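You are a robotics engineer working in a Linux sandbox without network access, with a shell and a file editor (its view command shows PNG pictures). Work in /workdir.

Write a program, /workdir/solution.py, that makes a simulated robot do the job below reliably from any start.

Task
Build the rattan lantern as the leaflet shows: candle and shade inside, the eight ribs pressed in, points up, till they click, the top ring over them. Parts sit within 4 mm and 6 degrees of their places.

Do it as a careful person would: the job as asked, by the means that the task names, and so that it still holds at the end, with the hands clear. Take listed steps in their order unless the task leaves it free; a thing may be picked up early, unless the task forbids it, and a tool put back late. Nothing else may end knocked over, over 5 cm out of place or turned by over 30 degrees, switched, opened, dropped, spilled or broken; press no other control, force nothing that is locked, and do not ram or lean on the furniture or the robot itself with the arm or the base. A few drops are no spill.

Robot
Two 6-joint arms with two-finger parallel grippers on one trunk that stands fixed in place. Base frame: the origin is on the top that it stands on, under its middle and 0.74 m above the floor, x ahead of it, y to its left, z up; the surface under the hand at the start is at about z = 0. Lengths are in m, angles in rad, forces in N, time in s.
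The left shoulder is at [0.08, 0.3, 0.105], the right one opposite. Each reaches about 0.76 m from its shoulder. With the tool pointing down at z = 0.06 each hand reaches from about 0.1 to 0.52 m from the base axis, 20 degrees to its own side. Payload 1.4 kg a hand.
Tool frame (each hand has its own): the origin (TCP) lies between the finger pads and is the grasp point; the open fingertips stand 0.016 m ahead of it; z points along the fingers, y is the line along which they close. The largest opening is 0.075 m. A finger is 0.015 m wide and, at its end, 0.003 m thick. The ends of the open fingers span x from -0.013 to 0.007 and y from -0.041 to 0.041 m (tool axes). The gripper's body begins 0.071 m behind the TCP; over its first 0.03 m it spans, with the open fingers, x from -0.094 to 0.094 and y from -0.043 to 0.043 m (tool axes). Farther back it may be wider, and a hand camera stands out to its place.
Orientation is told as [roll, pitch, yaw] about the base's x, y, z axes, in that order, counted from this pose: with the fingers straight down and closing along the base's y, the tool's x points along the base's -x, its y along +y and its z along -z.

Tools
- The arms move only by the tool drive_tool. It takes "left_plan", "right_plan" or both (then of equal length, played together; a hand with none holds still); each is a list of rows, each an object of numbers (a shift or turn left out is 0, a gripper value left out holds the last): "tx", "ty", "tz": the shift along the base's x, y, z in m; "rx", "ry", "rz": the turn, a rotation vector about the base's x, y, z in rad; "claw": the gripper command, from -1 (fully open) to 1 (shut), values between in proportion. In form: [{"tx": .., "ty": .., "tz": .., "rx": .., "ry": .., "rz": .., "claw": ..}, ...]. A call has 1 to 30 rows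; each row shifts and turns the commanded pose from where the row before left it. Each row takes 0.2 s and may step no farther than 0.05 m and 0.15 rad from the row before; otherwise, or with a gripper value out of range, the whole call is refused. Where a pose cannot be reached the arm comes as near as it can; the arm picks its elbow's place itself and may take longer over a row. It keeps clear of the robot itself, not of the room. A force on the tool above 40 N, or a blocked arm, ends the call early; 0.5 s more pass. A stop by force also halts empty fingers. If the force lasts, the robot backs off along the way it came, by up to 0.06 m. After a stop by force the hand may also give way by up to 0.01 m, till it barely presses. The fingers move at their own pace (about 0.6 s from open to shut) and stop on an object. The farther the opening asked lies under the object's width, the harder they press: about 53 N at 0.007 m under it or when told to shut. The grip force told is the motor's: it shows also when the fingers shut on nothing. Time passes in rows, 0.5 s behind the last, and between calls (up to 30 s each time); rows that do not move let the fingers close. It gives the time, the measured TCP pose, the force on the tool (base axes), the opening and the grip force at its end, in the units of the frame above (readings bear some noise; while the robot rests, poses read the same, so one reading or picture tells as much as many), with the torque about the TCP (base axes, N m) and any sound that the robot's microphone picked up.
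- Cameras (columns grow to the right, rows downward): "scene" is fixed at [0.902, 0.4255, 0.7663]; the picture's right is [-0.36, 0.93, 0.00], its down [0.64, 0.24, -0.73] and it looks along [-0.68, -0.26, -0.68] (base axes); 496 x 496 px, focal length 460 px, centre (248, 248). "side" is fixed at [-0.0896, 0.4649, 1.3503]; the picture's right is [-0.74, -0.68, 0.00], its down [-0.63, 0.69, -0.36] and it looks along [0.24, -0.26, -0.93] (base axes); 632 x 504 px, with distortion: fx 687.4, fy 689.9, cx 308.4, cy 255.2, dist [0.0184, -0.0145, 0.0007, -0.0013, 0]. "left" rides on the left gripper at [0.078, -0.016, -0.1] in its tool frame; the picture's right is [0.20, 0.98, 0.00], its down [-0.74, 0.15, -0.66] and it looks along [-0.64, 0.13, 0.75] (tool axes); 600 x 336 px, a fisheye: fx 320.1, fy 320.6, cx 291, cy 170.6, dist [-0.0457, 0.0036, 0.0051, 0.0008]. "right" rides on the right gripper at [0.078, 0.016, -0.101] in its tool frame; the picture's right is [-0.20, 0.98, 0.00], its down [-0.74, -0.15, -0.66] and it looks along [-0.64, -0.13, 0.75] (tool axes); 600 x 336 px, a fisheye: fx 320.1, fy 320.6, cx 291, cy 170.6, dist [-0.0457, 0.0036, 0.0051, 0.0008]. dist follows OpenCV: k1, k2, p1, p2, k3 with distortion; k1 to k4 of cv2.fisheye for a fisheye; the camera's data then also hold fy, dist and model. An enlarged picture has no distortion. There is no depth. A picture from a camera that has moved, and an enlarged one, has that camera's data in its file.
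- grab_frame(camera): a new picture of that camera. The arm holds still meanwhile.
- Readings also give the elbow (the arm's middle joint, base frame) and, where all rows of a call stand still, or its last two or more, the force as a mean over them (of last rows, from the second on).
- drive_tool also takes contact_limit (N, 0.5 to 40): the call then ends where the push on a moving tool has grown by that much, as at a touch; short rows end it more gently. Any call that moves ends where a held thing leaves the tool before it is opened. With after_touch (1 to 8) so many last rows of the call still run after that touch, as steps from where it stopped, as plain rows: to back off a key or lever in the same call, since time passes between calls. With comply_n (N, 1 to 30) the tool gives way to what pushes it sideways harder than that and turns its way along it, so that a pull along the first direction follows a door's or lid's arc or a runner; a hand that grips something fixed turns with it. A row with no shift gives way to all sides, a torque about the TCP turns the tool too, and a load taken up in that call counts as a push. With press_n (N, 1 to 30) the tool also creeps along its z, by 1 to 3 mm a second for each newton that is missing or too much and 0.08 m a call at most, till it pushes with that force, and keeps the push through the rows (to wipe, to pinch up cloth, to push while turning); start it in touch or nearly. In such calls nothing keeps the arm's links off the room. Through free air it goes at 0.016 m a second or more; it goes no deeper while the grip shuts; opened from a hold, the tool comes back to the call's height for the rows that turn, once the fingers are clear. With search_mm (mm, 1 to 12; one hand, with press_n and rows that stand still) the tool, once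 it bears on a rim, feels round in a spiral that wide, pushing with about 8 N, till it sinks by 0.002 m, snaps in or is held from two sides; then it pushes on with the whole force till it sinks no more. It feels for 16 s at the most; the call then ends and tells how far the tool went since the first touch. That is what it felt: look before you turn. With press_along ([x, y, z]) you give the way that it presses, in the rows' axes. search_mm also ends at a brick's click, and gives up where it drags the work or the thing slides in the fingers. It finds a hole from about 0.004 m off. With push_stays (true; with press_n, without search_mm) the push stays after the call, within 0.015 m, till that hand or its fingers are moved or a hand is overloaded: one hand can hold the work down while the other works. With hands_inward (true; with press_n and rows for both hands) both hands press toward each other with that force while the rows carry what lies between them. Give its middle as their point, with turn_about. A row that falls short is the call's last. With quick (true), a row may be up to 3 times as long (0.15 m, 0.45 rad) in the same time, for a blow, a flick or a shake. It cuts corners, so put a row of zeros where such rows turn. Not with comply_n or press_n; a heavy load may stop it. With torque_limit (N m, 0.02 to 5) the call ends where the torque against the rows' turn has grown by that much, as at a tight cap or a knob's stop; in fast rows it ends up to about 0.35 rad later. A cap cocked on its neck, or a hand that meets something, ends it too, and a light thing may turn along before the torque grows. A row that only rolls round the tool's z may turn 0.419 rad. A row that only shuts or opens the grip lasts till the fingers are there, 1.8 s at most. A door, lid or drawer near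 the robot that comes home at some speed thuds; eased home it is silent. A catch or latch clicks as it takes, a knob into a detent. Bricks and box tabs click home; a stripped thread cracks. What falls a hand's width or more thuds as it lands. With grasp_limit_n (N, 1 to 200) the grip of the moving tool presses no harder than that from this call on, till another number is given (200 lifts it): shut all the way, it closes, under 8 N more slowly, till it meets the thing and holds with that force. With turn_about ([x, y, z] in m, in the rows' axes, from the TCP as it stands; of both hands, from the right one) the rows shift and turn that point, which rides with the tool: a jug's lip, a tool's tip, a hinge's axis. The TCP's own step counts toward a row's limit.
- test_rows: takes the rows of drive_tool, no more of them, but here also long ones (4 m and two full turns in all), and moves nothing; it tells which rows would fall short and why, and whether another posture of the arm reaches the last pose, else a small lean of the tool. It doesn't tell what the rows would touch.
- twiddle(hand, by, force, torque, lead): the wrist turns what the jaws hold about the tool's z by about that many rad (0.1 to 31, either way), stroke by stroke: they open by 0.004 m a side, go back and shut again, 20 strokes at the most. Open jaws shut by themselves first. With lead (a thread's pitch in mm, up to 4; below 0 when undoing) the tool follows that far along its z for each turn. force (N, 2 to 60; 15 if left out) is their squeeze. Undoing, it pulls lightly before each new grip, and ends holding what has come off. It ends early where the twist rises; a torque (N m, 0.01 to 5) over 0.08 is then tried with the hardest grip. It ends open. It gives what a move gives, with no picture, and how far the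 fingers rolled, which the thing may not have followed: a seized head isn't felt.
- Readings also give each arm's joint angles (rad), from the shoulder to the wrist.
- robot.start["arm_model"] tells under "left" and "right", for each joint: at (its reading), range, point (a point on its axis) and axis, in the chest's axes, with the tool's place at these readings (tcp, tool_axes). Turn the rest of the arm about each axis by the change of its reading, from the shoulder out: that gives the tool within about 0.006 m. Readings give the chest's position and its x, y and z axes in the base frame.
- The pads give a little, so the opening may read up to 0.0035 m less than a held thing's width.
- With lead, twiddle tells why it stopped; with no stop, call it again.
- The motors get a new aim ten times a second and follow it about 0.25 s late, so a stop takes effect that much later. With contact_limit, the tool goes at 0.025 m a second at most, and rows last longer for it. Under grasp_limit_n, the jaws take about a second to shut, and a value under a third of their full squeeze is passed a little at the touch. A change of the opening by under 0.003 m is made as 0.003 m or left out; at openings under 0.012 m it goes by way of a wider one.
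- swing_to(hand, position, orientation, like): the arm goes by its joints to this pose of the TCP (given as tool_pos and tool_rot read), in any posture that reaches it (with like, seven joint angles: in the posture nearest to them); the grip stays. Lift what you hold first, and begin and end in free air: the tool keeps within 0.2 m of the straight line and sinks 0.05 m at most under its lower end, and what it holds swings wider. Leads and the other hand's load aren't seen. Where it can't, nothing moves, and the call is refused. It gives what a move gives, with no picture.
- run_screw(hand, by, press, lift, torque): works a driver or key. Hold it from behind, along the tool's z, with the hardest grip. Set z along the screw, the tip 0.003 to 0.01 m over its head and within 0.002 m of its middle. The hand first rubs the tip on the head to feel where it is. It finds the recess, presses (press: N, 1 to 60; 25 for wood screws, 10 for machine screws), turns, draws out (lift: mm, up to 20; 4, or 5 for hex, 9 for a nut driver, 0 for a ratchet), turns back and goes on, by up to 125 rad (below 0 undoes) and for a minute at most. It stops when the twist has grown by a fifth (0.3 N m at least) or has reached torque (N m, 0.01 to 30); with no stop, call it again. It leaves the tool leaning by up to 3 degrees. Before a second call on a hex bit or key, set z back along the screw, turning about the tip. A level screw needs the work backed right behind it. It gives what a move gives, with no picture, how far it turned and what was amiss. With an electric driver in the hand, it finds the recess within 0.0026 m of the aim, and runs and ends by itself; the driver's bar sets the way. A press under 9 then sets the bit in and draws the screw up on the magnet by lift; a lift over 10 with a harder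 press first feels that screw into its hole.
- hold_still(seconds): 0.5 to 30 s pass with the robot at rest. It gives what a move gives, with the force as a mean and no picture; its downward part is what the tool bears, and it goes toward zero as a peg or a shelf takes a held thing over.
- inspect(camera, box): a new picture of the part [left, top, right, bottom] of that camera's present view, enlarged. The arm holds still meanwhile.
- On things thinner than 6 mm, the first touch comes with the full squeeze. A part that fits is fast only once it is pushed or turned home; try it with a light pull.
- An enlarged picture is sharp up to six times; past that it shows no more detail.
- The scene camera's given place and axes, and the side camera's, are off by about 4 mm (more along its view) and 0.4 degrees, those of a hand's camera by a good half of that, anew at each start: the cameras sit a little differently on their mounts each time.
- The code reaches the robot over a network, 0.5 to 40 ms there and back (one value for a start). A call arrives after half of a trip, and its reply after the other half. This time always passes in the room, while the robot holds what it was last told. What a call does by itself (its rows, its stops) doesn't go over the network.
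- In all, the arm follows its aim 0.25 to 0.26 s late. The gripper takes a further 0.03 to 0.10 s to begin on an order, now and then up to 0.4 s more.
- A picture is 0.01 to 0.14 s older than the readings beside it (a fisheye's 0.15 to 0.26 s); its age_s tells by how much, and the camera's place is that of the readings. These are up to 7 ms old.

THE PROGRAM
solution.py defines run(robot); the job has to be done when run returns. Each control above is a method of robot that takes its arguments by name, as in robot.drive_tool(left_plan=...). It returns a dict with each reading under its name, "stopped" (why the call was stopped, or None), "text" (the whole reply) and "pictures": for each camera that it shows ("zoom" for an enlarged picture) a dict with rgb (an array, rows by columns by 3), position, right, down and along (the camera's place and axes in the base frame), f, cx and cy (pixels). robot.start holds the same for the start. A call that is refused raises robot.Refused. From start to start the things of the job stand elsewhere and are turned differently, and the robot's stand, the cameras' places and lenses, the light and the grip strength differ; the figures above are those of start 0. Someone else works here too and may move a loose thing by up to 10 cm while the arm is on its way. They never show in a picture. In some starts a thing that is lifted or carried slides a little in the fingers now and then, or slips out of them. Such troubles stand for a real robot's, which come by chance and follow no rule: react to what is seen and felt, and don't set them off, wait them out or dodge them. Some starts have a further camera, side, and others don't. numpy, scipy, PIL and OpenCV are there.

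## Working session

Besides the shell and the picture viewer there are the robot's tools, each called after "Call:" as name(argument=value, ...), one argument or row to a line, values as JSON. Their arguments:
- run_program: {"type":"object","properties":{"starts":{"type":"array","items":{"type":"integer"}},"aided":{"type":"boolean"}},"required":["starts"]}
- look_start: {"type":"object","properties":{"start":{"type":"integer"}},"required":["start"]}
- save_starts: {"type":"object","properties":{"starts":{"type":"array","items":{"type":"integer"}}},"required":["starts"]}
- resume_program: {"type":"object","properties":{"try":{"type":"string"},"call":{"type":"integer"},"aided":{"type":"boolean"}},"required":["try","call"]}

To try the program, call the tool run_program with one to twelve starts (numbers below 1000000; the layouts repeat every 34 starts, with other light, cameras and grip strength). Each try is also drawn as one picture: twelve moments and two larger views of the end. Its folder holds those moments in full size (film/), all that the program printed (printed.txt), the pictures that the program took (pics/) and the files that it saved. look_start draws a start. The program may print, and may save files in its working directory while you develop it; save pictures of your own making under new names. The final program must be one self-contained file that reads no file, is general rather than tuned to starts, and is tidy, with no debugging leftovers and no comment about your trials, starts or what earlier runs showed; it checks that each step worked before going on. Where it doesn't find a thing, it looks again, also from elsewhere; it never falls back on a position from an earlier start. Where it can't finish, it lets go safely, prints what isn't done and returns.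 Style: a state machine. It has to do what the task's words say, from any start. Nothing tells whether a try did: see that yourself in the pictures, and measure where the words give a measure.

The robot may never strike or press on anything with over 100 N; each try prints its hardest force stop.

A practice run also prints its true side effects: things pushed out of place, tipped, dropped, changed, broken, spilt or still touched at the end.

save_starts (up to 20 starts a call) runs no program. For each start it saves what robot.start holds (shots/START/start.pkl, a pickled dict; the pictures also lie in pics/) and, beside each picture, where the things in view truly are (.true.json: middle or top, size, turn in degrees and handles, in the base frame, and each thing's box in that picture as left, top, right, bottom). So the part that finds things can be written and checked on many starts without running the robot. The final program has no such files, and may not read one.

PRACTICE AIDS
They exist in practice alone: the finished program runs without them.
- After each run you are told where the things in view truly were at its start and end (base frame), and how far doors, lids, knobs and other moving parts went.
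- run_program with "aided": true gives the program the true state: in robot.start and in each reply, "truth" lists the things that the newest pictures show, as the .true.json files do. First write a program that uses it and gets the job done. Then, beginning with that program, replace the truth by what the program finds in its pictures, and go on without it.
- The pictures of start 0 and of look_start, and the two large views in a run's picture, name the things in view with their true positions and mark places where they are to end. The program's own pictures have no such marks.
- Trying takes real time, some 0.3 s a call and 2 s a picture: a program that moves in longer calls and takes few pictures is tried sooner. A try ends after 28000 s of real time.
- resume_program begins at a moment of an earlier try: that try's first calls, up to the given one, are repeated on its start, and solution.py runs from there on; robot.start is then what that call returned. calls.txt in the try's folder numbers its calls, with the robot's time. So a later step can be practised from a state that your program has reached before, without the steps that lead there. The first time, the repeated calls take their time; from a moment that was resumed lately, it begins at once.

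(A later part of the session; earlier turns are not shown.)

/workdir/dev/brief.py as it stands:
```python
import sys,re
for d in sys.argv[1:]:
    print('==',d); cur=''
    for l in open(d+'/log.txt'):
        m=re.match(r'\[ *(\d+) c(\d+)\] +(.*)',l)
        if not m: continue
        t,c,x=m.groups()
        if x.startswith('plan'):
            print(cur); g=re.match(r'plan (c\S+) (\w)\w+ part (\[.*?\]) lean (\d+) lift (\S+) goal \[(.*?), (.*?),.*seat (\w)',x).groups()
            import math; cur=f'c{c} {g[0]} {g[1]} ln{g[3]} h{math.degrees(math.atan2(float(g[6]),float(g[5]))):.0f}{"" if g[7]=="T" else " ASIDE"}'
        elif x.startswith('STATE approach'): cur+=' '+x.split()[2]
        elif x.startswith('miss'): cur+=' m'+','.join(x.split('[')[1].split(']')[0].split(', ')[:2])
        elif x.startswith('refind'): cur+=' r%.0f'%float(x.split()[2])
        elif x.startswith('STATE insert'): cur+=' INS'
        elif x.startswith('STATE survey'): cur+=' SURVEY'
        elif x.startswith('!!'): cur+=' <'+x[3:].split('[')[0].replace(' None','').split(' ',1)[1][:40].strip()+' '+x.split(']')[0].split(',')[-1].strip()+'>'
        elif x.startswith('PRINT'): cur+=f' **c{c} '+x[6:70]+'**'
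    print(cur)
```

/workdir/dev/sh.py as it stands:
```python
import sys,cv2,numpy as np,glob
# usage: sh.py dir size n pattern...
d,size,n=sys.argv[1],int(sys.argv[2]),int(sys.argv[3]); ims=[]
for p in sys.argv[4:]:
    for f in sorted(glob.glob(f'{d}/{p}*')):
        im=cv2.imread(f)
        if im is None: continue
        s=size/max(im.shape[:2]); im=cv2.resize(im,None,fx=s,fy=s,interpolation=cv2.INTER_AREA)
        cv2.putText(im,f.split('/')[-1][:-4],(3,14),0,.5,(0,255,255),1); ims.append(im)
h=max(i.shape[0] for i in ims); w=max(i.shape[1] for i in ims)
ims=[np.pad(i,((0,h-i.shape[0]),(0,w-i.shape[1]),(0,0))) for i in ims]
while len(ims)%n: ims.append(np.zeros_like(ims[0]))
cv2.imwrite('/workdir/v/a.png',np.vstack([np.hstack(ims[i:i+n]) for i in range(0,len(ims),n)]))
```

```bash
cd /workdir; cat src/a_geom.py src/b1_space.py src/b_xfind.py src/c_arm.py
```

```text
from contextlib import suppress
from copy import copy
from dataclasses import dataclass
from functools import cached_property

import cv2
import numpy as np
from scipy.sparse.csgraph import dijkstra

AHEAD, LEFT, UP = np.eye(3)
TOOL_DOWN = np.diag([-1.0, 1.0, -1.0])
CROSSING = -np.cross(np.eye(3)[:, None], np.eye(3)).reshape(3, 9)
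rad = np.radians
norm = np.linalg.norm


# ---------------------------------------------------------------- geometry

def turn(v):
    """Rotation matrix of a rotation vector, or of each in an array."""
    v = np.asarray(v, float)
    if v.ndim == 1:
        return cv2.Rodrigues(v)[0]
    angle, K = norm(v, axis=-1)[..., None, None], skew(unit(v))
    return np.eye(3) + np.sin(angle) * K + (1 - np.cos(angle)) * K @ K


def about(axis, angle):
    return turn(np.asarray(angle, float)[..., None] * axis)


def turn_of(R):
    """Rotation vector of a rotation matrix."""
    v = np.array([R[2, 1] - R[1, 2], R[0, 2] - R[2, 0], R[1, 0] - R[0, 1]]) / 2
    s, c = norm(v), (np.trace(R) - 1) / 2
    if c < -0.99:
        return cv2.Rodrigues(R)[0].ravel()
    return v if s < 1e-9 else v * np.arctan2(s, c) / s


def from_rpy(rpy):
    return about(UP, rpy[2]) @ about(LEFT, rpy[1]) @ about(AHEAD, rpy[0]) @ TOOL_DOWN


def squared_up(M):
    U, _, V = np.linalg.svd(np.asarray(M, float))
    return U @ V


def unit(v):
    return v / (norm(v, axis=-1, keepdims=True) + 1e-12)


def skew(v):
    return (v @ CROSSING).reshape(v.shape + (3,))


def heading(a):
    a = np.asarray(a, float)
    return np.stack([np.cos(a), np.sin(a), 0 * a], -1)


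def bearing(v):
    return np.arctan2(v[..., 1], v[..., 0])


def wrap(a, period=2 * np.pi):
    return (a + period / 2) % period - period / 2


def swing(a, b):
    """The least rotation that takes direction a to direction b."""
    return about(unit(np.cross(a, b + 1e-9)), angle_between(a, b))


def angle_between(a, b):
    return np.arctan2(norm(np.cross(a, b), axis=-1), (a * b).sum(-1))


def grid(*ranges):
    """Every combination of these values, as flat arrays."""
    return [a.ravel() for a in np.meshgrid(*ranges, indexing="ij")]


class Pose:
    """A place p with axes R (columns), or an array of such."""

    def __init__(self, p, R=np.eye(3)):
        self.p, self.R = np.array(p, float), R
        if self.p.shape[:-1] != R.shape[:-2]:
            shape = np.broadcast_shapes(self.p.shape[:-1], R.shape[:-2])
            self.p, self.R = np.broadcast_to(p, shape + (3,)), np.broadcast_to(R, shape + (3, 3))

    def __matmul__(self, other):
        return Pose(self.p + (self.R @ other.p[..., None])[..., 0], self.R @ other.R)

    def __getitem__(self, index):
        return Pose(self.p[index], self.R[index])

    @property
    def inverse(self):
        return Pose(-(self.p[..., None, :] @ self.R)[..., 0, :], self.R.swapaxes(-1, -2))

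    @property
    def z(self):
        return self.R[..., 2]

    @property
    def tilt(self):
        return angle_between(self.z, UP)

    def at(self, local):
        local = np.asarray(local, float)
        return (self.p if local.ndim == 1 else self.p[..., None, :]) + local @ self.R.swapaxes(-1, -2)

    def local(self, points):
        return (np.asarray(points, float) - self.p) @ self.R

    def shifted(self, d):
        return Pose(self.p + d, self.R)

    def nudged(self, x):
        return Pose(self.p + x[..., :3], turn(x[..., 3:]) @ self.R)

    def gap(self, other):
        """The shift and turn that take this pose to the other."""
        return np.concatenate([other.p - self.p, turn_of(other.R @ self.R.T)])


def tool_axes(azimuth, lean, roll=0.0, sideways=0.0):
    """Fingers down, rolled, then leaned so that they point forward along the azimuth."""
    return (about(UP, azimuth) @ about(-LEFT, lean) @ about(AHEAD, sideways) @ about(UP, roll)
            @ TOOL_DOWN)


# ---------------------------------------------------------------- solids
# Each tells how far points lie from it, and which points it hides from an eye.

class Drum:
    """A cylinder along its pose's z, or with a bore a tube."""

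    def __init__(self, pose, radius, low, high, bore=None):
        self.pose, self.radius, self.low, self.high, self.bore = pose, radius, low, high, bore

    def distance(self, points):
        local = self.pose.local(points)
        r = np.hypot(local[..., 0], local[..., 1])
        out = r - self.radius if self.bore is None else np.maximum(r - self.radius, self.bore - r)
        beyond = np.maximum(self.low - local[..., 2], local[..., 2] - self.high)
        return np.where((out > 0) & (beyond > 0), np.hypot(out, beyond), np.maximum(out, beyond))

    def hides(self, points, eye):
        start = self.pose.local(points)
        ray = self.pose.local(eye) - start
        ends = (np.array([self.low, self.high]) - start[..., 2:]) / (ray[..., 2:] + 1e-12)
        enter, leave = np.maximum(ends.min(-1), 0), np.minimum(ends.max(-1), 1)

        def radius_at(t):
            return norm(start[..., :2] + t[..., None] * ray[..., :2], axis=-1)

        nearest = -(start * ray)[..., :2].sum(-1) / ((ray[..., :2] ** 2).sum(-1) + 1e-12)
        crossing = (leave > enter) & (radius_at(np.clip(nearest, enter, leave)) < self.radius)
        return crossing & (np.maximum(radius_at(enter), radius_at(leave)) > (self.bore or 0))


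class Block:
    def __init__(self, pose, low, high):
        self.pose, self.corners = pose, np.array([low, high], float)

    def distance(self, points):
        local = self.pose.local(points)
        out = np.maximum(self.corners[0] - local, local - self.corners[1])
        return norm(np.maximum(out, 0), axis=-1) + np.minimum(out.max(-1), 0)

    def hides(self, points, eye):
        start = self.pose.local(points)
        ray = self.pose.local(eye) - start + 1e-12
        first, second = ((corner - start) / ray for corner in self.corners)
        enter, leave = np.minimum(first, second).max(-1), np.maximum(first, second).min(-1)
        return np.minimum(leave, 1) > np.maximum(enter, 0)


class Balls:
    def __init__(self, centres, radii):
        self.centres, self.radii = centres, radii

    def squares(self, points):
        return ((points ** 2).sum(-1, keepdims=True) - 2 * points @ self.centres.T
                + (self.centres ** 2).sum(1))

    def distance(self, points):
        return (np.sqrt(np.abs(self.squares(points))) - self.radii).min(-1)

    def hides(self, points, eye):
        """The last stretch to the eye is left out: that is the camera's own housing."""
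        ray, length = unit(eye - points), norm(eye - points, axis=-1, keepdims=True)
        along = ray @ self.centres.T - (ray * points).sum(-1, keepdims=True)
        t = np.clip(along, 0, length - 0.04)
        return (self.squares(points) - 2 * t * along + t * t < (self.radii + 0.003) ** 2).any(-1)


def nearest(solids, points):
    return np.min([solid.distance(points) for solid in solids], axis=0)


def hidden_by(solids, points, eye):
    hidden = np.zeros((points - eye).shape[:-1], bool)
    for solid in solids:
        hidden |= solid.hides(points, eye)
    return hidden


# ---------------------------------------------------------------- finding parts

STANDING, FALLEN = (0, 0.08), (np.pi / 2, 0.3)


def board_tint(views, board):
    """The colour of these points of the board, as the views of one camera show it."""
    tints = []
    for view in views:
        uv = view.project(board)
        tints.append(sample(view.tint, uv)[view.lens.inside(uv) & (sample(view.clear, uv) > 0.5)])
    tints = np.vstack(tints)
    return np.median(tints if len(tints) > 20 else views[0].tint.reshape(-1, 3), axis=0)


def base_places(view):
    """Where on the board the view shows a dark red collar on a light disc, the likeliest first."""
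    step = 0.002
    x, y = np.mgrid[0.05:0.65:step, -0.7:0.7:step]
    uv = view.project(np.dstack([x, y, 0 * x + BOARD + BASE_HEIGHT + COLLAR_HEIGHT / 2]))
    reach = int(BASE_RADIUS / step) - 4
    r = step * norm(np.mgrid[-reach:reach + 1, -reach:reach + 1], axis=0)
    disc = np.float32(r < reach * step)
    collar = disc * ((r > COLLAR_INNER) & (r < COLLAR_OUTER))
    pattern = collar / collar.sum() - (disc - collar) / (disc - collar).sum()
    score = np.full(x.shape, np.inf)
    for channel, sign in (RED, 1), (LIGHT, -1):
        image = sign * sample(view.log @ CHANNELS[channel], uv) * view.lens.inside(uv)
        contrast, mean, square = (cv2.filter2D(values, -1, kernel) for values, kernel in (
            (image, pattern), (image, disc / disc.sum()), (image ** 2, disc / disc.sum())))
        score = np.minimum(score, contrast / np.sqrt(np.abs(square - mean ** 2) + 0.01))
    peaks = (score == cv2.dilate(score, np.ones((31, 31)))) & (score > 0.6)
    return np.c_[x[peaks], y[peaks], 0 * x[peaks] + BOARD][np.argsort(-score[peaks])]


def spaced(places, merits, spacing):
    """The best entry of each box of this size, the best first."""
    order = np.argsort(-merits)
    first = np.unique(np.floor(places[order] / spacing) @ [1, 1e3, 1e6], return_index=True)[1]
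    return order[np.sort(first)]


class Volume:
    """The space over the table in cells, each telling how much like a kind the views show it."""

    CELL, CORNER, SIZE = 0.004, np.array([-0.02, -0.736, 0.0]), np.array([176, 368, 48])

    def __init__(self, views, kind, board):
        total, count = np.zeros((2, *self.SIZE[::-1]), np.float32)
        y, x = np.mgrid[2:self.SIZE[1]:4, 2:self.SIZE[0]:4]
        usual = {name: board_tint([view for view in views if view.name == name], board)
                 for name in {view.name for view in views}}
        for view in views:
            tint = view.tint - usual[view.name]
            inside = np.minimum(tint - kind.tint[0], kind.tint[1] - tint) / [0.06, 0.06, 0.3]
            likeness = np.clip(inside + 0.5, 0, 1).prod(-1)
            image = np.float32(np.dstack([likeness * view.clear, view.clear]))
            image /= 1 + (view.blur_at(board.mean(0)) / 0.006) ** 4
            for level in range(self.SIZE[2]):
                coarse = self.CORNER + self.CELL * np.dstack([x, y, 0 * x + level + 0.5])
                uv = cv2.resize(np.float32(view.project(coarse)), None, fx=4, fy=4)
                seen = cv2.remap(image, uv, None, cv2.INTER_LINEAR)
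                total[level] += seen[..., 0]
                count[level] += seen[..., 1]
        self.kind, self.cells = kind, np.pad((total / (count + 0.5)).T ** 2, 1)
        self.random = np.random.default_rng(len(views))
        self.reach = np.array([kind.radius, kind.radius, kind.height / 2]) + 0.012
        points = self.random.uniform(-self.reach, self.reach, (8000, 3))
        heights = points[:, 2] + kind.height / 2
        depth = kind.bulk(Pose(-kind.height / 2 * UP)).distance(points)
        banded = (heights > kind.band[0]) & (heights < kind.band[1])
        self.body = points[(depth < -0.0015) & ~banded][:90]
        self.halo = np.vstack([points[(depth > 0.005) & (depth < 0.012)][:80],
                               points[(depth < -0.0015) & banded][:6],
                               np.outer([-1, -0.96, 0.96, 1], self.reach * UP)])

    def at(self, points):
        index = np.clip(((points - self.CORNER) / self.CELL + 1).astype(int), 0, self.SIZE + 1)
        return self.cells[index[..., 0], index[..., 1], index[..., 2]]

    def merit(self, centred, tilt):
        """How well a body fills likely cells, stands out, and rests as such things do."""
        body, halo = centred.at(self.body), centred.at(self.halo)
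        low, top = body[..., 2].min(-1), body[..., 2].max(-1, keepdims=True)
        filled, around = (np.average(self.at(points), -1, np.maximum(
            1 - np.abs(points[..., 2] - top) / self.kind.lit, 0.03)) for points in (body, halo))
        return (filled - around - 10 * np.abs(low - np.clip(low, 0, 0.045))
                - 2 * np.maximum(low - BOARD - 0.004, 0) - 0.02 * np.abs(centred.tilt - tilt[0]) / tilt[1])

    def candidates(self, taken, tilt):
        """Merits and poses outside the taken solids, the best first; tilt is a mean and a scatter."""
        random, count = self.random, 30000
        cells = np.argwhere(self.cells > 0.1)
        places = self.CORNER + self.CELL * (cells - 0.5)
        weights = np.float64(self.cells[tuple(cells.T)]) ** 2
        for solid in taken:
            weights *= solid.distance(places) > 0.004
        if weights.sum() == 0:
            return []
        axes = about(heading(random.uniform(0, 2 * np.pi, count)), random.normal(*tilt, count))
        poses = Pose(random.choice(places, count, p=weights / weights.sum()), axes)
        poses = poses @ Pose(-random.choice(self.body, count))
        freedom = np.r_[[1] * 3, [1 / self.reach.max()] * 3]
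        for kept, step, rounds in (1500, 0.005, 12), (300, 0.003, 25), (80, 0.002, 30):
            merits = np.concatenate([self.merit(poses[k:k + 1500], tilt)
                                     for k in range(0, len(poses.p), 1500)])
            best = spaced(poses.p, merits, 4 * step)[:kept]
            p, R, merits = poses.p[best], poses.R[best], merits[best]
            for _ in range(rounds):
                jitter = random.normal(0, step, (len(p), 6)) * freedom
                jitter[:, :3] += random.normal(0, 2 * step, (len(p), 1)) * R[..., 2]
                tried = Pose(p, R).nudged(jitter * random.random((len(p), 1)))
                scores = self.merit(tried, tilt)
                better = scores > merits
                p[better], R[better], merits[better] = tried.p[better], tried.R[better], scores[better]
            poses = Pose(p, R)
        found, taken = [], list(taken)
        for k in np.argsort(-merits)[:np.count_nonzero(merits > 0.04)]:
            body, axis = poses[k].at(self.body), poses[k].z * np.sign(poses[k].z[2])
            if all(np.mean(solid.distance(body) < 0.004) < 0.4 for solid in taken):
                pose = Pose(poses[k].p - self.kind.height / 2 * axis, swing(UP, axis))
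                found.append((merits[k], pose))
                taken.append(self.kind.bulk(pose))
        return found


# ---------------------------------------------------------------- arm model

class Linkage:
    """An arm's plain geometry, for many poses at once: a turntable, three hinges in a plane,
    a wrist that swings out of that plane, and a roll."""

    STRAIGHT = np.array([0, 0, 0, 0, np.pi / 2, 0])

    def __init__(self, chain):
        tool, P, A = chain.walk(self.STRAIGHT)
        self.limits = chain.limits
        self.signs = np.sign(A[range(6), [2, 1, 1, 1, 0, 2]])
        self.foot = P[0] * [1, 1, 0]
        wrist = np.array([P[5, 0], P[5, 1], P[4, 2]])
        self.tool = Pose(tool.p - wrist)
        links = np.diff([self.foot, P[1], P[2], P[3], wrist], axis=0)
        self.links = links[:, 2] + 1j * links[:, 0]

    def forward(self, q):
        """The hand's pose, and the places of shoulder, elbow, forearm's end and wrist."""
        a = (q - self.STRAIGHT) * self.signs
        pitch = np.cumsum(a[..., :4] * [0, 1, 1, 1], -1)
        plane = np.cumsum(self.links * np.exp(1j * pitch), -1)[..., None]
        joints = self.foot + plane.real * UP + plane.imag * heading(a[..., :1])
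        R = (about(UP, a[..., 0]) @ about(LEFT, pitch[..., 3]) @ about(AHEAD, a[..., 4])
             @ about(UP, a[..., 5]))
        return Pose(joints[..., 3, :], R) @ self.tool, joints

    def inverse(self, hand):
        """The angles for a hand's pose, and the room that is left to the joints' ends."""
        wrist = (hand @ self.tool.inverse).p - self.foot
        azimuth = bearing(wrist)
        R = about(-UP, azimuth) @ hand.R
        pitch = np.arctan2(R[..., 0, 2], R[..., 2, 2])
        post, upper, fore, last = self.links
        span = wrist[..., 2] + 1j * norm(wrist[..., :2], axis=-1) - post - last * np.exp(1j * pitch)
        cosine = (abs(span) ** 2 - abs(upper) ** 2 - abs(fore) ** 2) / (2 * abs(upper * fore))
        bend = np.arccos(np.clip(cosine, -1, 1))
        elbow = bend - np.angle(fore / upper)
        shoulder = np.angle(span / (upper + fore * np.exp(1j * elbow)))
        a = [azimuth, shoulder, elbow, wrap(pitch - shoulder - elbow),
             -np.arcsin(np.clip(R[..., 1, 2], -1, 1)), np.arctan2(R[..., 1, 0], R[..., 1, 1])]
        q = self.STRAIGHT + np.stack(a, -1) * self.signs
        room = np.minimum(q - self.limits[:, 0], self.limits[:, 1] - q).min(-1)
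        return q, np.minimum(room, bend - 0.35)


class Chain:
    """One arm's kinematics: as the motors read it, and as the pictures show it to be.

    The errors are, per joint, a small shift and turn of its axis, a zero offset, a gain
    and a sag under gravity, and last the shift and turn of the camera on its mount.
    """

    MASSES = (1.3, 1.0, 0.4, 0.9)
    STIFFNESS = np.array([340, 340, 480, 14, 14, 14])
    SPREAD = np.r_[[0.012, 0.012, 0.008], [0.007] * 3, ([0.0015] * 3 + [0.005] * 3) * 5,
                   [0.02, 0.02, 0.02, 0.04, 0.04, 0.04], [0.008] * 6,
                   [0.0, 0.002, 0.002, 0.005, 0.005, 0.005], [0.002] * 3, [0.005] * 3]
    PLAY = np.array([0.0004] * 3 + [0.0015] * 3)

    def __init__(self, start, side):
        model, chest = start["arm_model"][side], np.array(start["chest position"])
        self.used = [i for i, (low, high) in enumerate(model["range"]) if high > low]
        self.rest = np.array(model["at"])[self.used]
        self.limits = np.array(model["range"])[self.used]
        self.points = np.array(model["point"])[self.used] + chest
        self.axes = unit(np.array(model["axis"])[self.used])
        self.tool = Pose(model["tcp"] + chest, squared_up(np.transpose(model["tool_axes"])))
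        self.given_mount = self.tool.inverse @ camera_pose(start["pictures"][side])
        self.errors = np.zeros(len(self.SPREAD))
        self.doubt = np.diag(self.SPREAD ** 2)
        self.sightings = []

    def walk(self, q, shifts=None):
        """Tool pose, joint points and joint axes at these angles."""
        R, t = np.eye(3), np.zeros(3)
        points, axes = np.empty((6, 3)), np.empty((6, 3))
        for i in range(6):
            point = self.points[i]
            if shifts is not None:
                bent = R @ turn(shifts[i, 3:])
                t, R = t + R @ (point + shifts[i, :3]) - bent @ point, bent
            points[i], axes[i] = R @ point + t, R @ self.axes[i]
            R = R @ turn(self.axes[i] * (q[i] - self.rest[i]))
            t = points[i] - R @ point
        return Pose(t, R) @ self.tool, points, axes

    def read(self, q):
        return self.walk(q)[0]

    def yielding(self, q):
        """How far the joints give way for each newton with which the hand pushes down."""
        hand, P, A = self.walk(q)
        return np.cross(A, hand.p - P)[:, 2] / self.STIFFNESS

    def gravity(self, q):
        tool, P, A = self.walk(q)
        middles = np.array([(P[1] + P[2]) / 2, (P[2] + P[3]) / 2, P[4], tool.p - 0.12 * tool.z])
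        weights = 9.81 * np.array(self.MASSES) * (np.arange(6)[:, None] <= [1, 2, 3, 5])
        lever = ((middles[None] - P[:, None]) * weights[..., None]).sum(1)
        return A[:, 1] * lever[:, 0] - A[:, 0] * lever[:, 1]

    def bent(self, q):
        e = self.errors
        return self.walk(q + e[36:42] + e[42:48] * (q - self.rest) + e[48:54] * self.gravity(q),
                         e[:36].reshape(6, 6))

    def hand(self, q):
        return self.bent(q)[0]

    @property
    def mount(self):
        return self.given_mount.nudged(self.errors[54:])

    def camera(self, q):
        """The camera's pose, and how its shift and turn depend on the errors."""
        hand, P, A = self.bent(q)
        eye = hand @ self.mount
        J = np.zeros((6, len(self.errors)))
        for i in range(6):
            link = self.link_axes(q, i)
            J[:3, 6 * i:6 * i + 3] = J[3:, 6 * i + 3:6 * i + 6] = link
            J[:3, 6 * i + 3:6 * i + 6] = -skew(eye.p - P[i]) @ link
        J[:, 36:42] = np.vstack([np.cross(A, eye.p - P).T, A.T])
        J[:, 42:48] = J[:, 36:42] * (q - self.rest)
        J[:, 48:54] = J[:, 36:42] * self.gravity(q)
        J[:3, 54:57] = J[3:, 57:60] = hand.R
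        return eye, J

    def link_axes(self, q, joint):
        R = np.eye(3)
        for i in range(joint):
            R = R @ turn(self.axes[i] * (q[i] - self.rest[i]))
        return R

    def camera_doubt(self, q):
        eye, J = self.camera(q)
        return eye, J @ self.doubt @ J.T + np.diag(self.PLAY ** 2)

    def learn(self, q, eye, firmness):
        """Take in that at angles q the camera was seen at this pose, with this information."""
        play = np.diag(self.PLAY ** 2)
        self.sightings.append((q, eye, firmness @ np.linalg.inv(np.eye(6) + play @ firmness)))
        self.fit_errors()

    def fit_errors(self):
        s = self.SPREAD
        for _ in range(2):
            H, b = np.eye(len(s)), np.zeros(len(s))
            for angles, seen, weight in self.sightings:
                expected, J = self.camera(angles)
                H += (J * s).T @ weight @ (J * s)
                b += (J * s).T @ weight @ (expected.gap(seen) + J @ self.errors)
            inverse = np.linalg.inv(H)
            self.errors = s * (inverse @ b)
        self.doubt = inverse * np.outer(s, s)

    def pull_on(self, landmark):
        """How firmly the sightings hold the landmark that they rest on, and whither they pull it."""
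        firmness = pull = coupling = 0
        for angles, seen, weight in self.sightings:
            expected, J = self.camera(angles)
            lever = carrier(landmark.p, seen.p)
            firmness += lever.T @ weight @ lever
            pull += lever.T @ weight @ seen.gap(expected)
            coupling += J.T @ weight @ lever
        return firmness - coupling.T @ self.doubt @ coupling, pull

    def follow(self, motion):
        """Move the sightings along with their landmark."""
        self.sightings = [(angles, motion @ seen, weight) for angles, seen, weight in self.sightings]
        self.fit_errors()

    def solve(self, goal, q, true=True, margin=0.0):
        """Angles near q that bring the hand to the goal, or None."""
        scale = np.array([1, 1, 1, 0.25, 0.25, 0.25])
        low, high = self.limits[:, 0] + margin, self.limits[:, 1] - margin
        for _ in range(25):
            hand, P, A = self.bent(q) if true else self.walk(q)
            miss = hand.gap(goal) * scale
            if np.abs(miss).max() < 1e-5:
                return q
            J = np.vstack([np.cross(A, hand.p - P).T, A.T]) * scale[:, None]
            step = np.linalg.solve(J.T @ J + 2e-5 * np.eye(6), J.T @ miss)
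            moved = np.clip(q + step * min(1, 0.6 / np.abs(step).max()), low, high)
            if np.abs(moved - q).max() < 1e-5:
                break
            q = moved
        return None
```

```bash
cd /workdir; for d in runs/024*; do echo == $d; grep -n -B6 "not where it was" $d/log.txt | cut -c1-190; done
```

```text
== runs/024_start34
83-[ 204 c70]    f35 candle 0.60 le44/74 at [244.2, 376.4, 7.7] d [-0.8, 0.4, -0.7] tilt [0.2, -0.1] sd [0.4, 0.4, 0.4, 7.6]
84-[ 204 c70]    f36 candle 0.60 le44/74 at [244.1, 376.3, 7.7] d [-0.9, 0.3, -0.7] tilt [0.4, 0.3] sd [0.4, 0.5, 0.4, 12.4]
85-[ 204 c70]   refind False 1.2
86-[ 205 c71]    mv l err [0.0, -0.4, -0.2] lag [-0.4, -0.8, -4.4, 6.0, -0.6, -3.3] F [-1.1, 0.1, -0.3] 
87-[ 205 c72]    f37 candle 0.47 le34/73 at [243.9, 375.9, 14.6] d [-0.3, -0.5, 6.9] tilt [0.4, -0.1] sd [0.4, 0.5, 0.4, 8.3]
88-[ 206 c72]    f38 candle 0.48 le35/74 at [243.5, 375.6, 13.6] d [-0.6, -0.8, 6.0] tilt [1.1, 0.6] sd [0.5, 0.6, 0.4, 11.2]
89:[ 206 c72] PRINT grasp: the candle is not where it was seen
--
126-[ 236 c92]    f55 candle 0.74 le53/72 at [244.9, 374.4, 6.8] d [-0.2, -1.1, -1.0] tilt [0.4, -0.4] sd [0.4, 0.4, 0.4, 2.9]
127-[ 236 c92]    f56 candle 0.69 le50/72 at [244.9, 374.3, 6.8] d [-0.2, -1.1, -1.1] tilt [0.4, -0.4] sd [0.4, 0.4, 0.4, 3.1]
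128-[ 236 c92]   refind False 1.5
129-[ 237 c93]    mv l err [0.2, 0.8, -0.6] lag [-2.7, -0.6, -3.1, 6.0, -1.1, -1.1] F [0.3, -0.5, 0.4] 
130-[ 238 c94]    f57 candle 0.40 le29/72 at [244.0, 374.2, 0.3] d [-0.8, -0.1, -6.5] tilt [0.4, -0.3] sd [0.6, 0.4, 0.4, 4.0]
131-[ 238 c94]    f58 candle 0.47 le33/72 at [244.3, 374.2, 0.6] d [-0.5, -0.2, -6.2] tilt [-0.1, -0.3] sd [0.5, 0.4, 0.5, 4.5]
132:[ 238 c94] PRINT grasp: the candle is not where it was seen
--
672-[ 631 c416]    f301 rib 0.97 ri31/32 at [364.7, -47.0, 12.1] d [1.6, -0.8, 3.5] tilt [-0.2, -0.2] sd [4.2, 2.7, 0.5, 16.8]
673-[ 631 c416]   refind False 3.7
674-[ 631 c416] STATE grasp rib right w32.4
675-[ 632 c417]    mv r err [-2.1, -1.1, 2.4] lag [-0.8, 7.1, 1.7, -8.7, 0.5, 0.2] F [-1.1, -0.4, -0.2] 
676-[ 632 c418]    f302 rib 0.23 ri6/14 at [361.6, -44.2, 11.1] d [-2.3, 3.0, -1.0] tilt [-0.2, -0.1] sd [2.4, 1.9, 0.4, 9.4]
677-[ 633 c418]    f303 rib 0.23 ri6/13 at [360.4, -44.0, 11.2] d [-3.6, 3.2, -1.0] tilt [-0.1, -0.4] sd [6.3, 5.5, 0.4, 26.1]
678:[ 633 c418] PRINT grasp: the rib is not where it was seen
== runs/024_start35
729-[ 721 c469]    f312 ring 0.91 le160/176 at [395.1, 353.9, 8.2] d [-0.2, 5.4, -0.1] tilt [0.0, -1.0] sd [0.4, 0.4, 0.4, 1.9]
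730-[ 721 c469]   refind False 5.2
731-[ 721 c469] STATE grasp ring left w58.2
732-[ 722 c470]    mv l err [-1.0, -1.0, 0.6] lag [-2.3, 2.3, 0.5, -4.8, -2.9, -4.4] F [0.5, -0.3, 0.9] 
733-[ 723 c471]    f313 ring 0.16 le28/179 at [401.6, 357.9, 11.4] d [6.5, 4.2, 3.2] tilt [1.2, -0.9] sd [0.9, 0.4, 0.6, 4.1]
734-[ 723 c471]    f314 ring 0.21 le33/162 at [388.6, 387.7, 9.9] d [-6.5, 33.9, 1.7] tilt [1.1, -5.0] sd [1.0, 0.4, 0.8, 6.6]
735:[ 723 c471] PRINT grasp: the ring is not where it was seen
== runs/024_start36
138-[ 233 c106]    f62 shade 0.56 le56/101 at [307.2, 482.0, 9.8] d [0.9, 0.5, -1.1] tilt [-0.1, -1.0] sd [0.6, 0.7, 0.4, 4.4]
139-[ 233 c106]    f63 shade 0.58 le58/101 at [307.5, 482.4, 9.9] d [1.2, 0.9, -1.0] tilt [-0.3, -1.2] sd [0.7, 0.8, 0.4, 4.9]
140-[ 233 c106]   refind False 1.4
141-[ 234 c107]    mv l err [0.1, -0.9, -0.2] lag [3.4, 2.7, 2.0, -5.5, 3.3, 2.8] F [0.2, 0.1, -0.2] 
142-[ 235 c108]    f64 shade 0.45 le45/102 at [307.7, 481.4, 9.8] d [0.6, -0.7, -0.0] tilt [-0.3, -1.1] sd [0.5, 0.6, 0.4, 4.2]
143-[ 235 c108]    f65 shade 0.47 le48/103 at [307.9, 481.2, 9.8] d [0.7, -0.9, 0.1] tilt [-0.5, -1.1] sd [0.5, 0.6, 0.4, 4.4]
144:[ 235 c108] PRINT grasp: the shade is not where it was seen
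--
180-[ 270 c130]    f81 shade 0.63 le60/97 at [307.4, 480.6, 9.5] d [0.5, 0.2, -2.0] tilt [0.3, -0.3] sd [0.7, 0.6, 0.4, 4.4]
181-[ 270 c130]    f82 shade 0.53 le51/97 at [306.5, 481.2, 9.9] d [-0.4, 0.7, -1.7] tilt [0.8, -0.7] sd [0.8, 0.9, 0.5, 7.1]
182-[ 270 c130]   refind False 2.1
183-[ 271 c131]    mv l err [0.5, 0.1, 0.6] lag [0.0, -1.2, 4.4, -8.7, 1.0, -1.2] F [0.3, 0.7, 0.6] 
184-[ 272 c132]    f83 shade 0.40 le40/101 at [307.8, 481.6, 10.1] d [0.4, 1.0, 0.5] tilt [0.4, -0.7] sd [0.6, 0.7, 0.4, 6.1]
185-[ 272 c132]    f84 shade 0.45 le45/101 at [307.9, 482.9, 10.2] d [0.5, 2.3, 0.6] tilt [0.5, -1.3] sd [0.6, 0.7, 0.4, 6.0]
186:[ 272 c132] PRINT grasp: the shade is not where it was seen
--
222-[ 311 c154]    f101 shade 0.56 le55/98 at [307.6, 480.9, 10.5] d [1.5, 0.9, -0.7] tilt [0.2, -0.3] sd [0.8, 0.5, 0.4, 4.7]
223-[ 311 c154]    f102 shade 0.57 le55/98 at [308.0, 480.9, 10.4] d [1.8, 0.9, -0.7] tilt [0.1, -0.3] sd [0.8, 0.6, 0.4, 5.3]
224-[ 311 c154]   refind False 1.8
225-[ 312 c155]    mv l err [-0.5, -0.6, 0.4] lag [1.2, 1.5, 5.7, -8.6, -0.1, 4.0] F [-0.9, -0.1, 0.7] 
226-[ 313 c156]    f103 shade 0.42 le41/99 at [307.2, 481.1, 10.9] d [-0.5, 0.2, 0.4] tilt [0.3, -0.6] sd [0.7, 0.6, 0.4, 5.9]
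227-[ 313 c156]    f104 shade 0.46 le46/101 at [309.9, 483.1, 10.4] d [2.2, 2.2, -0.1] tilt [-0.0, -1.9] sd [1.1, 0.7, 0.4, 7.5]
228:[ 313 c156] PRINT grasp: the shade is not where it was seen
== runs/024_start37
140-[ 244 c106]    f63 shade 0.55 le54/98 at [284.7, 569.6, 5.1] d [0.2, 0.6, -1.5] tilt [0.8, 7.3] sd [0.7, 0.7, 0.4, 4.4]
141-[ 244 c106]    f64 shade 0.45 le42/96 at [285.5, 571.8, 4.6] d [1.0, 2.9, -2.0] tilt [1.6, 6.7] sd [0.8, 1.0, 0.5, 6.6]
142-[ 244 c106]   refind False 1.7
143-[ 244 c107]    mv l err [0.5, 0.3, 1.2] lag [3.1, -0.9, -0.6, 0.7, 3.5, 1.1] F [-0.2, 0.1, -0.3] 
144-[ 245 c108]    f65 shade 0.47 le46/99 at [284.9, 568.5, 6.0] d [0.2, -1.1, 0.9] tilt [0.5, 7.3] sd [0.6, 0.7, 0.4, 5.2]
145-[ 245 c108]    f66 shade 0.48 le47/99 at [299.0, 576.7, 3.3] d [14.3, 7.1, -1.8] tilt [-0.2, 6.0] sd [0.6, 0.8, 0.4, 5.3]
146:[ 245 c108] PRINT grasp: the shade is not where it was seen
== runs/024_start38
90-[ 212 c76]    f44 candle 0.78 le56/73 at [229.2, 353.4, 10.4] d [-0.3, 3.4, 1.2] tilt [0.1, -0.1] sd [0.4, 0.5, 0.4, 9.2]
91-[ 212 c76]   refind False 3.6
92-[ 212 c76] STATE grasp candle left w65.9
93-[ 212 c77]    mv l err [-0.4, 1.6, 0.2] lag [6.2, 2.2, -0.6, 0.9, -0.0, 2.9] F [-0.5, -1.3, 0.3] 
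94-[ 213 c78]    f45 candle 0.46 le33/74 at [228.5, 354.5, 14.5] d [-0.7, 1.2, 4.1] tilt [0.1, -0.3] sd [0.5, 0.6, 0.4, 7.2]
95-[ 213 c78]    f46 candle 0.42 le31/74 at [228.2, 354.3, 14.6] d [-0.9, 1.0, 4.2] tilt [0.6, 0.3] sd [0.5, 0.6, 0.4, 11.0]
96:[ 213 c78] PRINT grasp: the candle is not where it was seen
== runs/024_start42
```

```bash
cd /workdir; mkdir -p /tmp/x; rm -f /tmp/x/*; cp runs/024_start34/f03[57]_* /tmp/x/; cp runs/024_start34/f057_* runs/024_start34/f30[12]_* /tmp/x; cp runs/024_start35/f31[23]_* /tmp/x/; cp runs/024_start36/f06[24]_* /tmp/x; cp runs/024_start37/f065_* /tmp/x; cp runs/024_start38/f04[45]_* /tmp/x; python3 dev/sh.py /tmp/x 400 4 f
```

```text
(no output)
```

View /workdir/v/a.png

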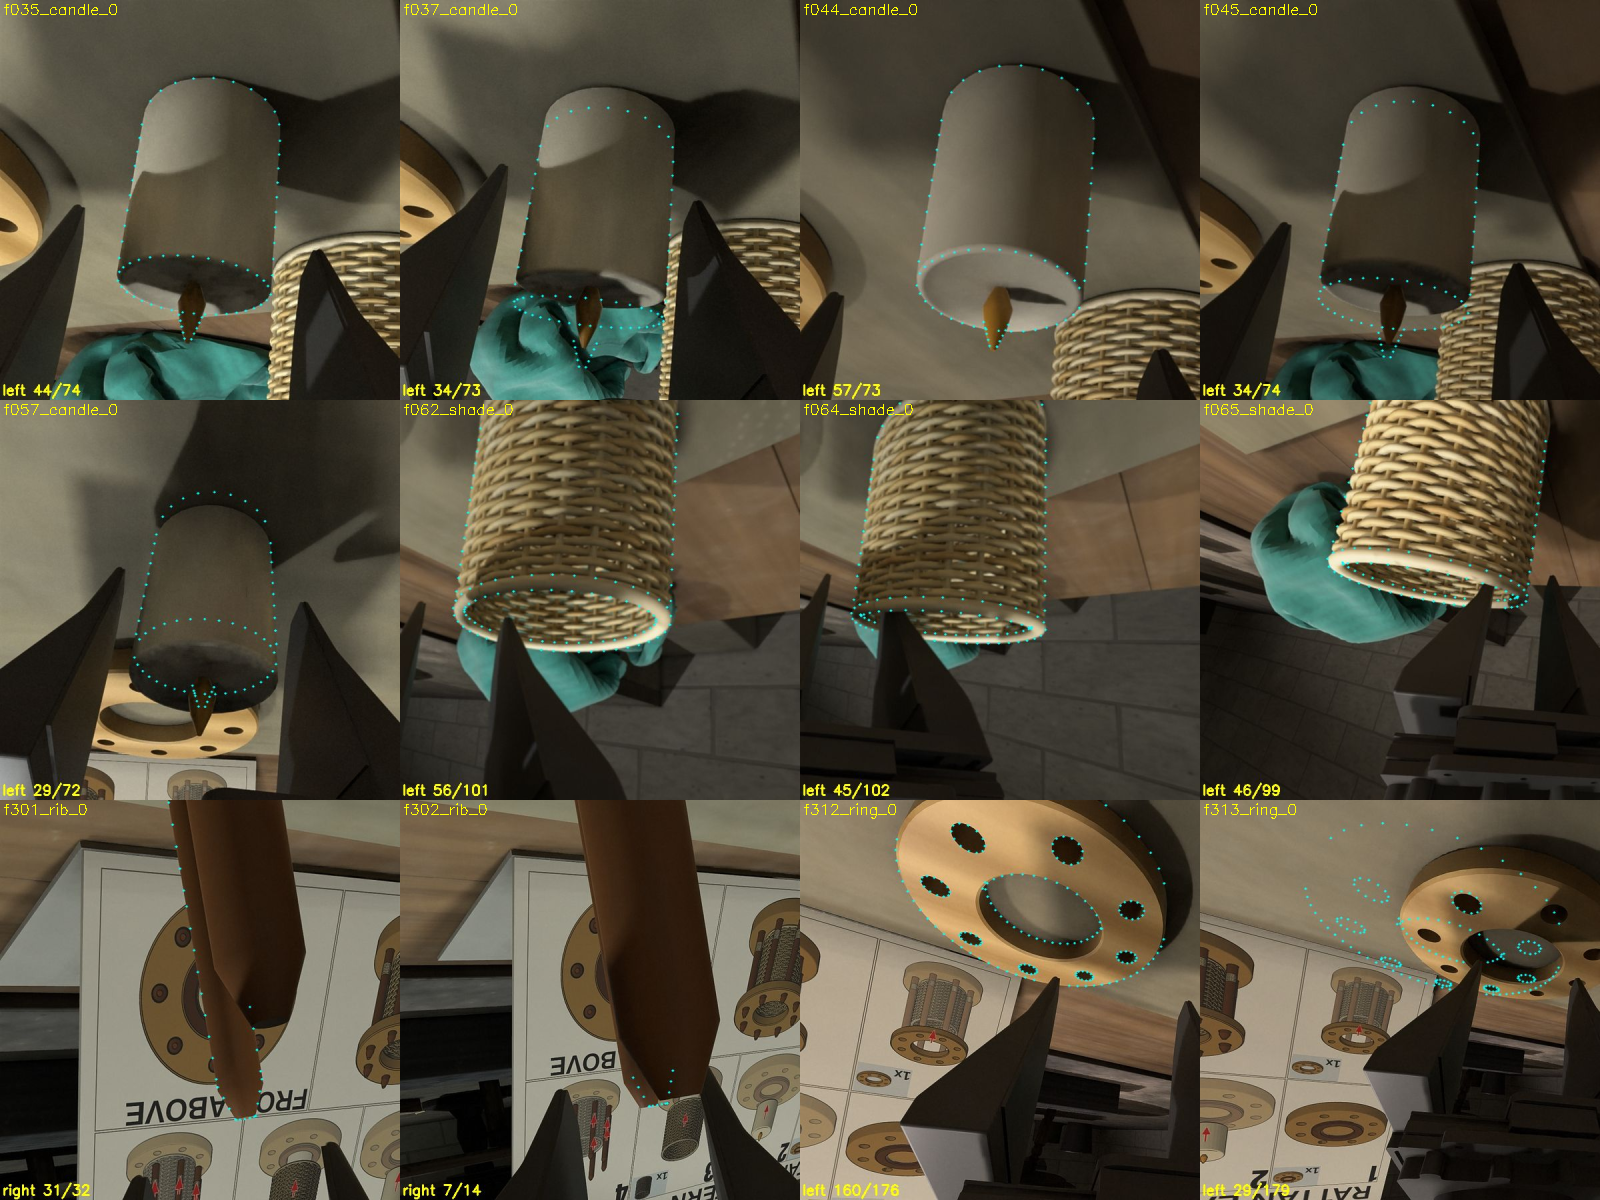

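```bash
cd /workdir; python3 dev/brief.py runs/024_start{34,38,42} | sed -E 's/ m-?[0-9.]+,-?[0-9.]+/./g' | cut -c1-260; for d in runs/024_start{34,38,42}; do echo == $d; grep -n -B3 -A2 "left the tool" $d/log.txt | cut -c1-230; done
```

```text
== runs/024_start34
 SURVEY
c63 c1.0 l ln30 h0 candle r3 r1 r1 **c72 grasp: the candle is not where it was seen** SURVEY
c85 c1.4 l ln15 h0 candle r4 r2 r2 **c94 grasp: the candle is not where it was seen** SURVEY
c108 c1.7 l ln30 h0 candle r5 r3 r1 r2... INS
c142 c0.5 l ln30 h-180 shade r3 r2 r1 r1 <thud stopped in row 9 (left hand): the h 0.0> **c153 grasp: the left arm stopped: stopped in row 9 (left hand): the h** SURVEY
c165 c0.5 l ln30 h0 shade r2 r2 r1 r1... INS
c198 c1.1 r ln59 h90 rib r8 r3 r1 r2.... INS <snap 14.3>
c232 c1.1 r ln52 h45 rib r7 r8 r2 r2 r2... INS.................. **c328 insert: the rib does not go in**... INS........ <snap 13.9>
c377 c1.0 l ln52 h-0 rib r4 r4 r2 r1... INS <snap 15.8>
c412 c1.8 r ln55 h-135 rib r3 r4 **c418 grasp: the rib is not where it was seen** SURVEY
c436 c2.0 r ln38 h-135 rib r2 r4 r1 r3... INS <snap 14.2>
c468 c1.7 l ln45 h135 rib r3 r3 r2 r1..... INS <snap 19.2>
c510 c1.0 l ln52 h-45 rib r6 r4 r2 r1..... INS <snap 15.0>
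c550 c1.9 l ln38 h-90 rib r3 r4 r2 r1... INS <snap 14.2>
c583 c2.3 l ln55 h180 rib r5 r3 r1 r0... INS <snap 14.7>
c617 c0.8 l ln30 h0 ring r4 r2 r2 r1.... INS <pop, pop -1.2> <snap, snap -1.0> **c664 The lantern is built.** **c664 917 s, 664 calls**
== runs/024_start38
 SURVEY
c69 c1.1 l ln30 h0 candle r1 r4 **c78 grasp: the candle is not where it was seen** SURVEY
c92 c1.4 l ln15 h0 candle r4 r2 r1 r0... INS
c120 c0.5 l ln30 h-180 shade <stopped in row 11 (left hand): the held -0.2> **c122 approach: the left arm stopped: stopped in row 11 (left hand): t** SURVEY
c136 c0.8 l ln30 h0 shade r1 r1 r2 r1... INS
c162 c1.4 r ln59 h90 rib r7 r2 r1 r0... INS <snap 14.8>
c193 c1.1 r ln59 h45 rib r2 r9 r6 r2 r6 r2 r2... INS <snap 11.5>
c231 c1.1 l ln52 h0 rib r5 r3 r2 r1..... INS... <snap 13.5>
c281 c1.7 l ln45 h135 rib r6 r4 r1 r1... INS <snap 16.4>
c312 c1.0 l ln52 h-45 rib r8 r4 r1 r1... INS <snap 13.0>
c348 c2.0 l ln45 h-180 rib r4 r4 r0 r2.... INS <snap 15.3>
c383 c1.6 l ln59 h-90 rib r6 r5 r4 r2.. INS <snap 16.5>
c411 c1.6 r ln45 h-135 rib r7 r3 r3 r1 <stopped in row 11 (right hand): the held -0.6> **c423 carry: the right arm stopped: stopped in row 11 (right hand): th** SURVEY
c439 c5.0 l ln65 h83 ASIDE rib r4 r2 r1 r1 **c453 The rib is laid down, to be taken anew.**
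c453 c4.1 l ln55 h-135 rib r3 r3 r1 r1... INS <snap 14.2>
c485 c0.9 l ln30 h0 ring r2 r1 r1 r0... INS **c524 The lantern is built.** **c524 826 s, 524 calls**
== runs/024_start42
 SURVEY
c62 c2.8 l ln90 h117 ASIDE candle r9 r7 r2 r2 r1 **c80 The candle is laid down, to be taken anew.**
c80 c1.8 l ln60 h0 candle r3 r5 r1 r1.. INS
c109 c0.5 l ln40 h-180 shade r4 r2 r2 r1... INS
c142 c1.2 l ln52 h0 rib r4 r3 r1 r1... INS <snap 13.7>
c172 c1.1 r ln59 h90 rib r6 r2 r1 r0... INS <snap 14.9>
c203 c1.3 r ln59 h45 rib r2 r2 r1 r2... INS <snap 17.3>
c234 c1.7 r ln59 h135 rib r2 r1 r1 r1.... INS... <snap 12.1>
c281 c1.1 l ln52 h-45 rib r1 r2 r2 r1 <stopped in row 7 (left hand): the held t -0.9> **c292 grasp: the left arm stopped: stopped in row 7 (left hand): the h** SURVEY
c307 c1.8 l ln45 h-45 rib r2 r4 r2 r1.. INS <snap 15.1>
c335 c1.6 l ln52 h-90 rib r4 r4 r2 r0.. INS <snap 13.8>
c361 c2.1 l ln55 h-180 rib r2 r3 r3 r1.... INS <snap 15.1>
c401 c1.7 r ln45 h-135 rib r6 r4 r1 r1.... INS... <snap 15.3>
c454 c1.0 l ln30 h0 ring r5 r2 r1 r1.... INS **c500 The lantern is built.** **c500 769 s, 500 calls**
== runs/024_start34
227-[ 317 c151]    f104 shade 0.58 le61/105 at [224.3, 503.2, 8.2] d [-0.5, -0.2, -0.2] tilt [0.3, -0.7] sd [0.5, 0.5, 0.4, 3.6]
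228-[ 317 c151]    f105 shade 0.59 le61/105 at [224.4, 503.1, 8.2] d [-0.5, -0.2, -0.2] tilt [0.3, -0.7] sd [0.5, 0.6, 0.4, 3.9]
229-[ 317 c151]   refind False 0.6
230:[ 319 c153]    !! left thud stopped in row 9 (left hand): the held thing left the tool; the commanded pose is now the measured one [-0.2, -0.6, 0.0] _elbow: [0.0201, 0.2599, 0.358]
231-right_tool_pos: [0.4426, 0.0538, 0.2705]
232-right_tool_rot: [-0.969, -0.326, 2.723]
--
240-chest position: [0.0001, 0.0, 0.105]
241-chest axes: [[1.0, 0.0, 0.0], [0.0, 1.0, 0.0], [0.0, 0.0, 1.0]]
242-heard: thud
243:stopped in row 9 (left hand): the held thing left the tool; the commanded pose is now the measured one
244:[ 319 c153] PRINT grasp: the left arm stopped: stopped in row 9 (left hand): the held thing left the tool; the commanded pose is now the measured one
245-[ 319 c153] STATE recover shade left w0.0
246-[ 319 c155]    tr l True to [250.6, 410.0, 280.0] err [1.3, 0.8, -0.5]
== runs/024_start38
167-[ 271 c120] STATE choose 
168-[ 271 c120]   plan c0.5 left part [233.6, 497.1, 9.2] lean 30 lift 0.12 goal [-0.0, -0.0, 21.5] seat True q [39.0, -10.0, 115.0, 45.0, 94.0, 8.0]
169-[ 271 c120] STATE approach shade left w62.1
170:[ 278 c122]    !! left None stopped in row 11 (left hand): the held thing left the tool; the commanded pose is now the measured one [-0.5, -0.2, -0.2] _elbow: [0.07, 0.3809, 0.3621]
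171-right_tool_pos: [0.2214, -0.0059, 0.1753]
172-right_tool_rot: [0.234, -0.871, 1.51]
--
179-left joints allow a turn about the tool's z of: [3.84, -0.349]
180-chest position: [0.0, -0.0001, 0.1052]
181-chest axes: [[1.0, 0.0, 0.0], [0.0, 1.0, 0.0], [0.0, 0.0, 1.0]]
182:stopped in row 11 (left hand): the held thing left the tool; the commanded pose is now the measured one
183:[ 278 c122] PRINT approach: the left arm stopped: stopped in row 11 (left hand): the held thing left the tool; the commanded pose is now the measured one
184-[ 278 c122] STATE recover shade left w3.7
185-[ 280 c124]    mv l err [1.6, -0.7, -0.0] lag [-4.5, 3.9, -3.8, 4.4, -2.7, -10.6] F [1.1, -0.5, -0.8] 
--
677-[ 682 c421]    mv r err [0.1, -2.9, -1.4] lag [9.1, 1.6, -10.0, 8.1, -0.3, 3.7] F [-1.1, 0.9, -0.3] 
678-[ 682 c421] STATE carry rib right w10.4
679-[ 684 c422]    tr l True to [319.8, 449.9, 280.0] err [-0.2, 0.2, 1.6]
680:[ 686 c423]    !! right None stopped in row 11 (right hand): the held thing left the tool; the commanded pose is now the measured one [-0.5, -0.8, -0.6] _elbow: [0.04, 0.2881, 0.365]
681-right_tool_pos: [0.2966, 0.051, 0.2027]
682-right_tool_rot: [0.035, -0.764, 0.757]
--
689-right joints allow a turn about the tool's z of: [1.92, -2.269]
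690-chest position: [0.0, -0.0001, 0.1052]
691-chest axes: [[1.0, 0.0, 0.0], [0.0, 1.0, 0.0], [0.0, 0.0, 1.0]]
692:stopped in row 11 (right hand): the held thing left the tool; the commanded pose is now the measured one
693:[ 686 c423] PRINT carry: the right arm stopped: stopped in row 11 (right hand): the held thing left the tool; the commanded pose is now the measured one
694-[ 686 c423] STATE recover rib right w0.0
695-[ 687 c425]    mv r err [-0.0, -0.9, -0.1] lag [1.1, 3.2, -4.6, 2.5, 1.3, 1.2] F [-0.8, -0.1, -1.4] 
== runs/024_start42
458-[ 504 c290]    f191 rib 0.89 le39/44 at [279.4, -94.8, 8.5] d [-0.6, 0.3, -0.4] tilt [0.3, 0.4] sd [1.2, 1.5, 0.4, 10.9]
459-[ 504 c290]    f192 rib 0.93 le41/44 at [279.8, -95.4, 8.5] d [-0.2, -0.4, -0.4] tilt [0.0, 0.8] sd [1.9, 2.5, 0.4, 21.8]
460-[ 504 c290]   refind False 0.8
461:[ 506 c292]    !! left None stopped in row 7 (left hand): the held thing left the tool; the commanded pose is now the measured one [0.2, 1.5, -0.9] _elbow: [0.077, 0.2699, 0.3689]
462-right_tool_pos: [0.3268, -0.451, 0.2864]
463-right_tool_rot: [-0.056, -0.674, -0.452]
--
470-left joints allow a turn about the tool's z of: [2.094, -2.094]
471-chest position: [0.0001, 0.0, 0.1051]
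472-chest axes: [[1.0, 0.0, 0.0], [0.0, 1.0, 0.0], [0.0, 0.0, 1.0]]
473:stopped in row 7 (left hand): the held thing left the tool; the commanded pose is now the measured one
474:[ 506 c292] PRINT grasp: the left arm stopped: stopped in row 7 (left hand): the held thing left the tool; the commanded pose is now the measured one
475-[ 506 c292] STATE recover rib left w0.0
476-[ 508 c294]    tr l True to [250.6, 410.0, 280.0] err [0.9, -0.3, 0.7]
```

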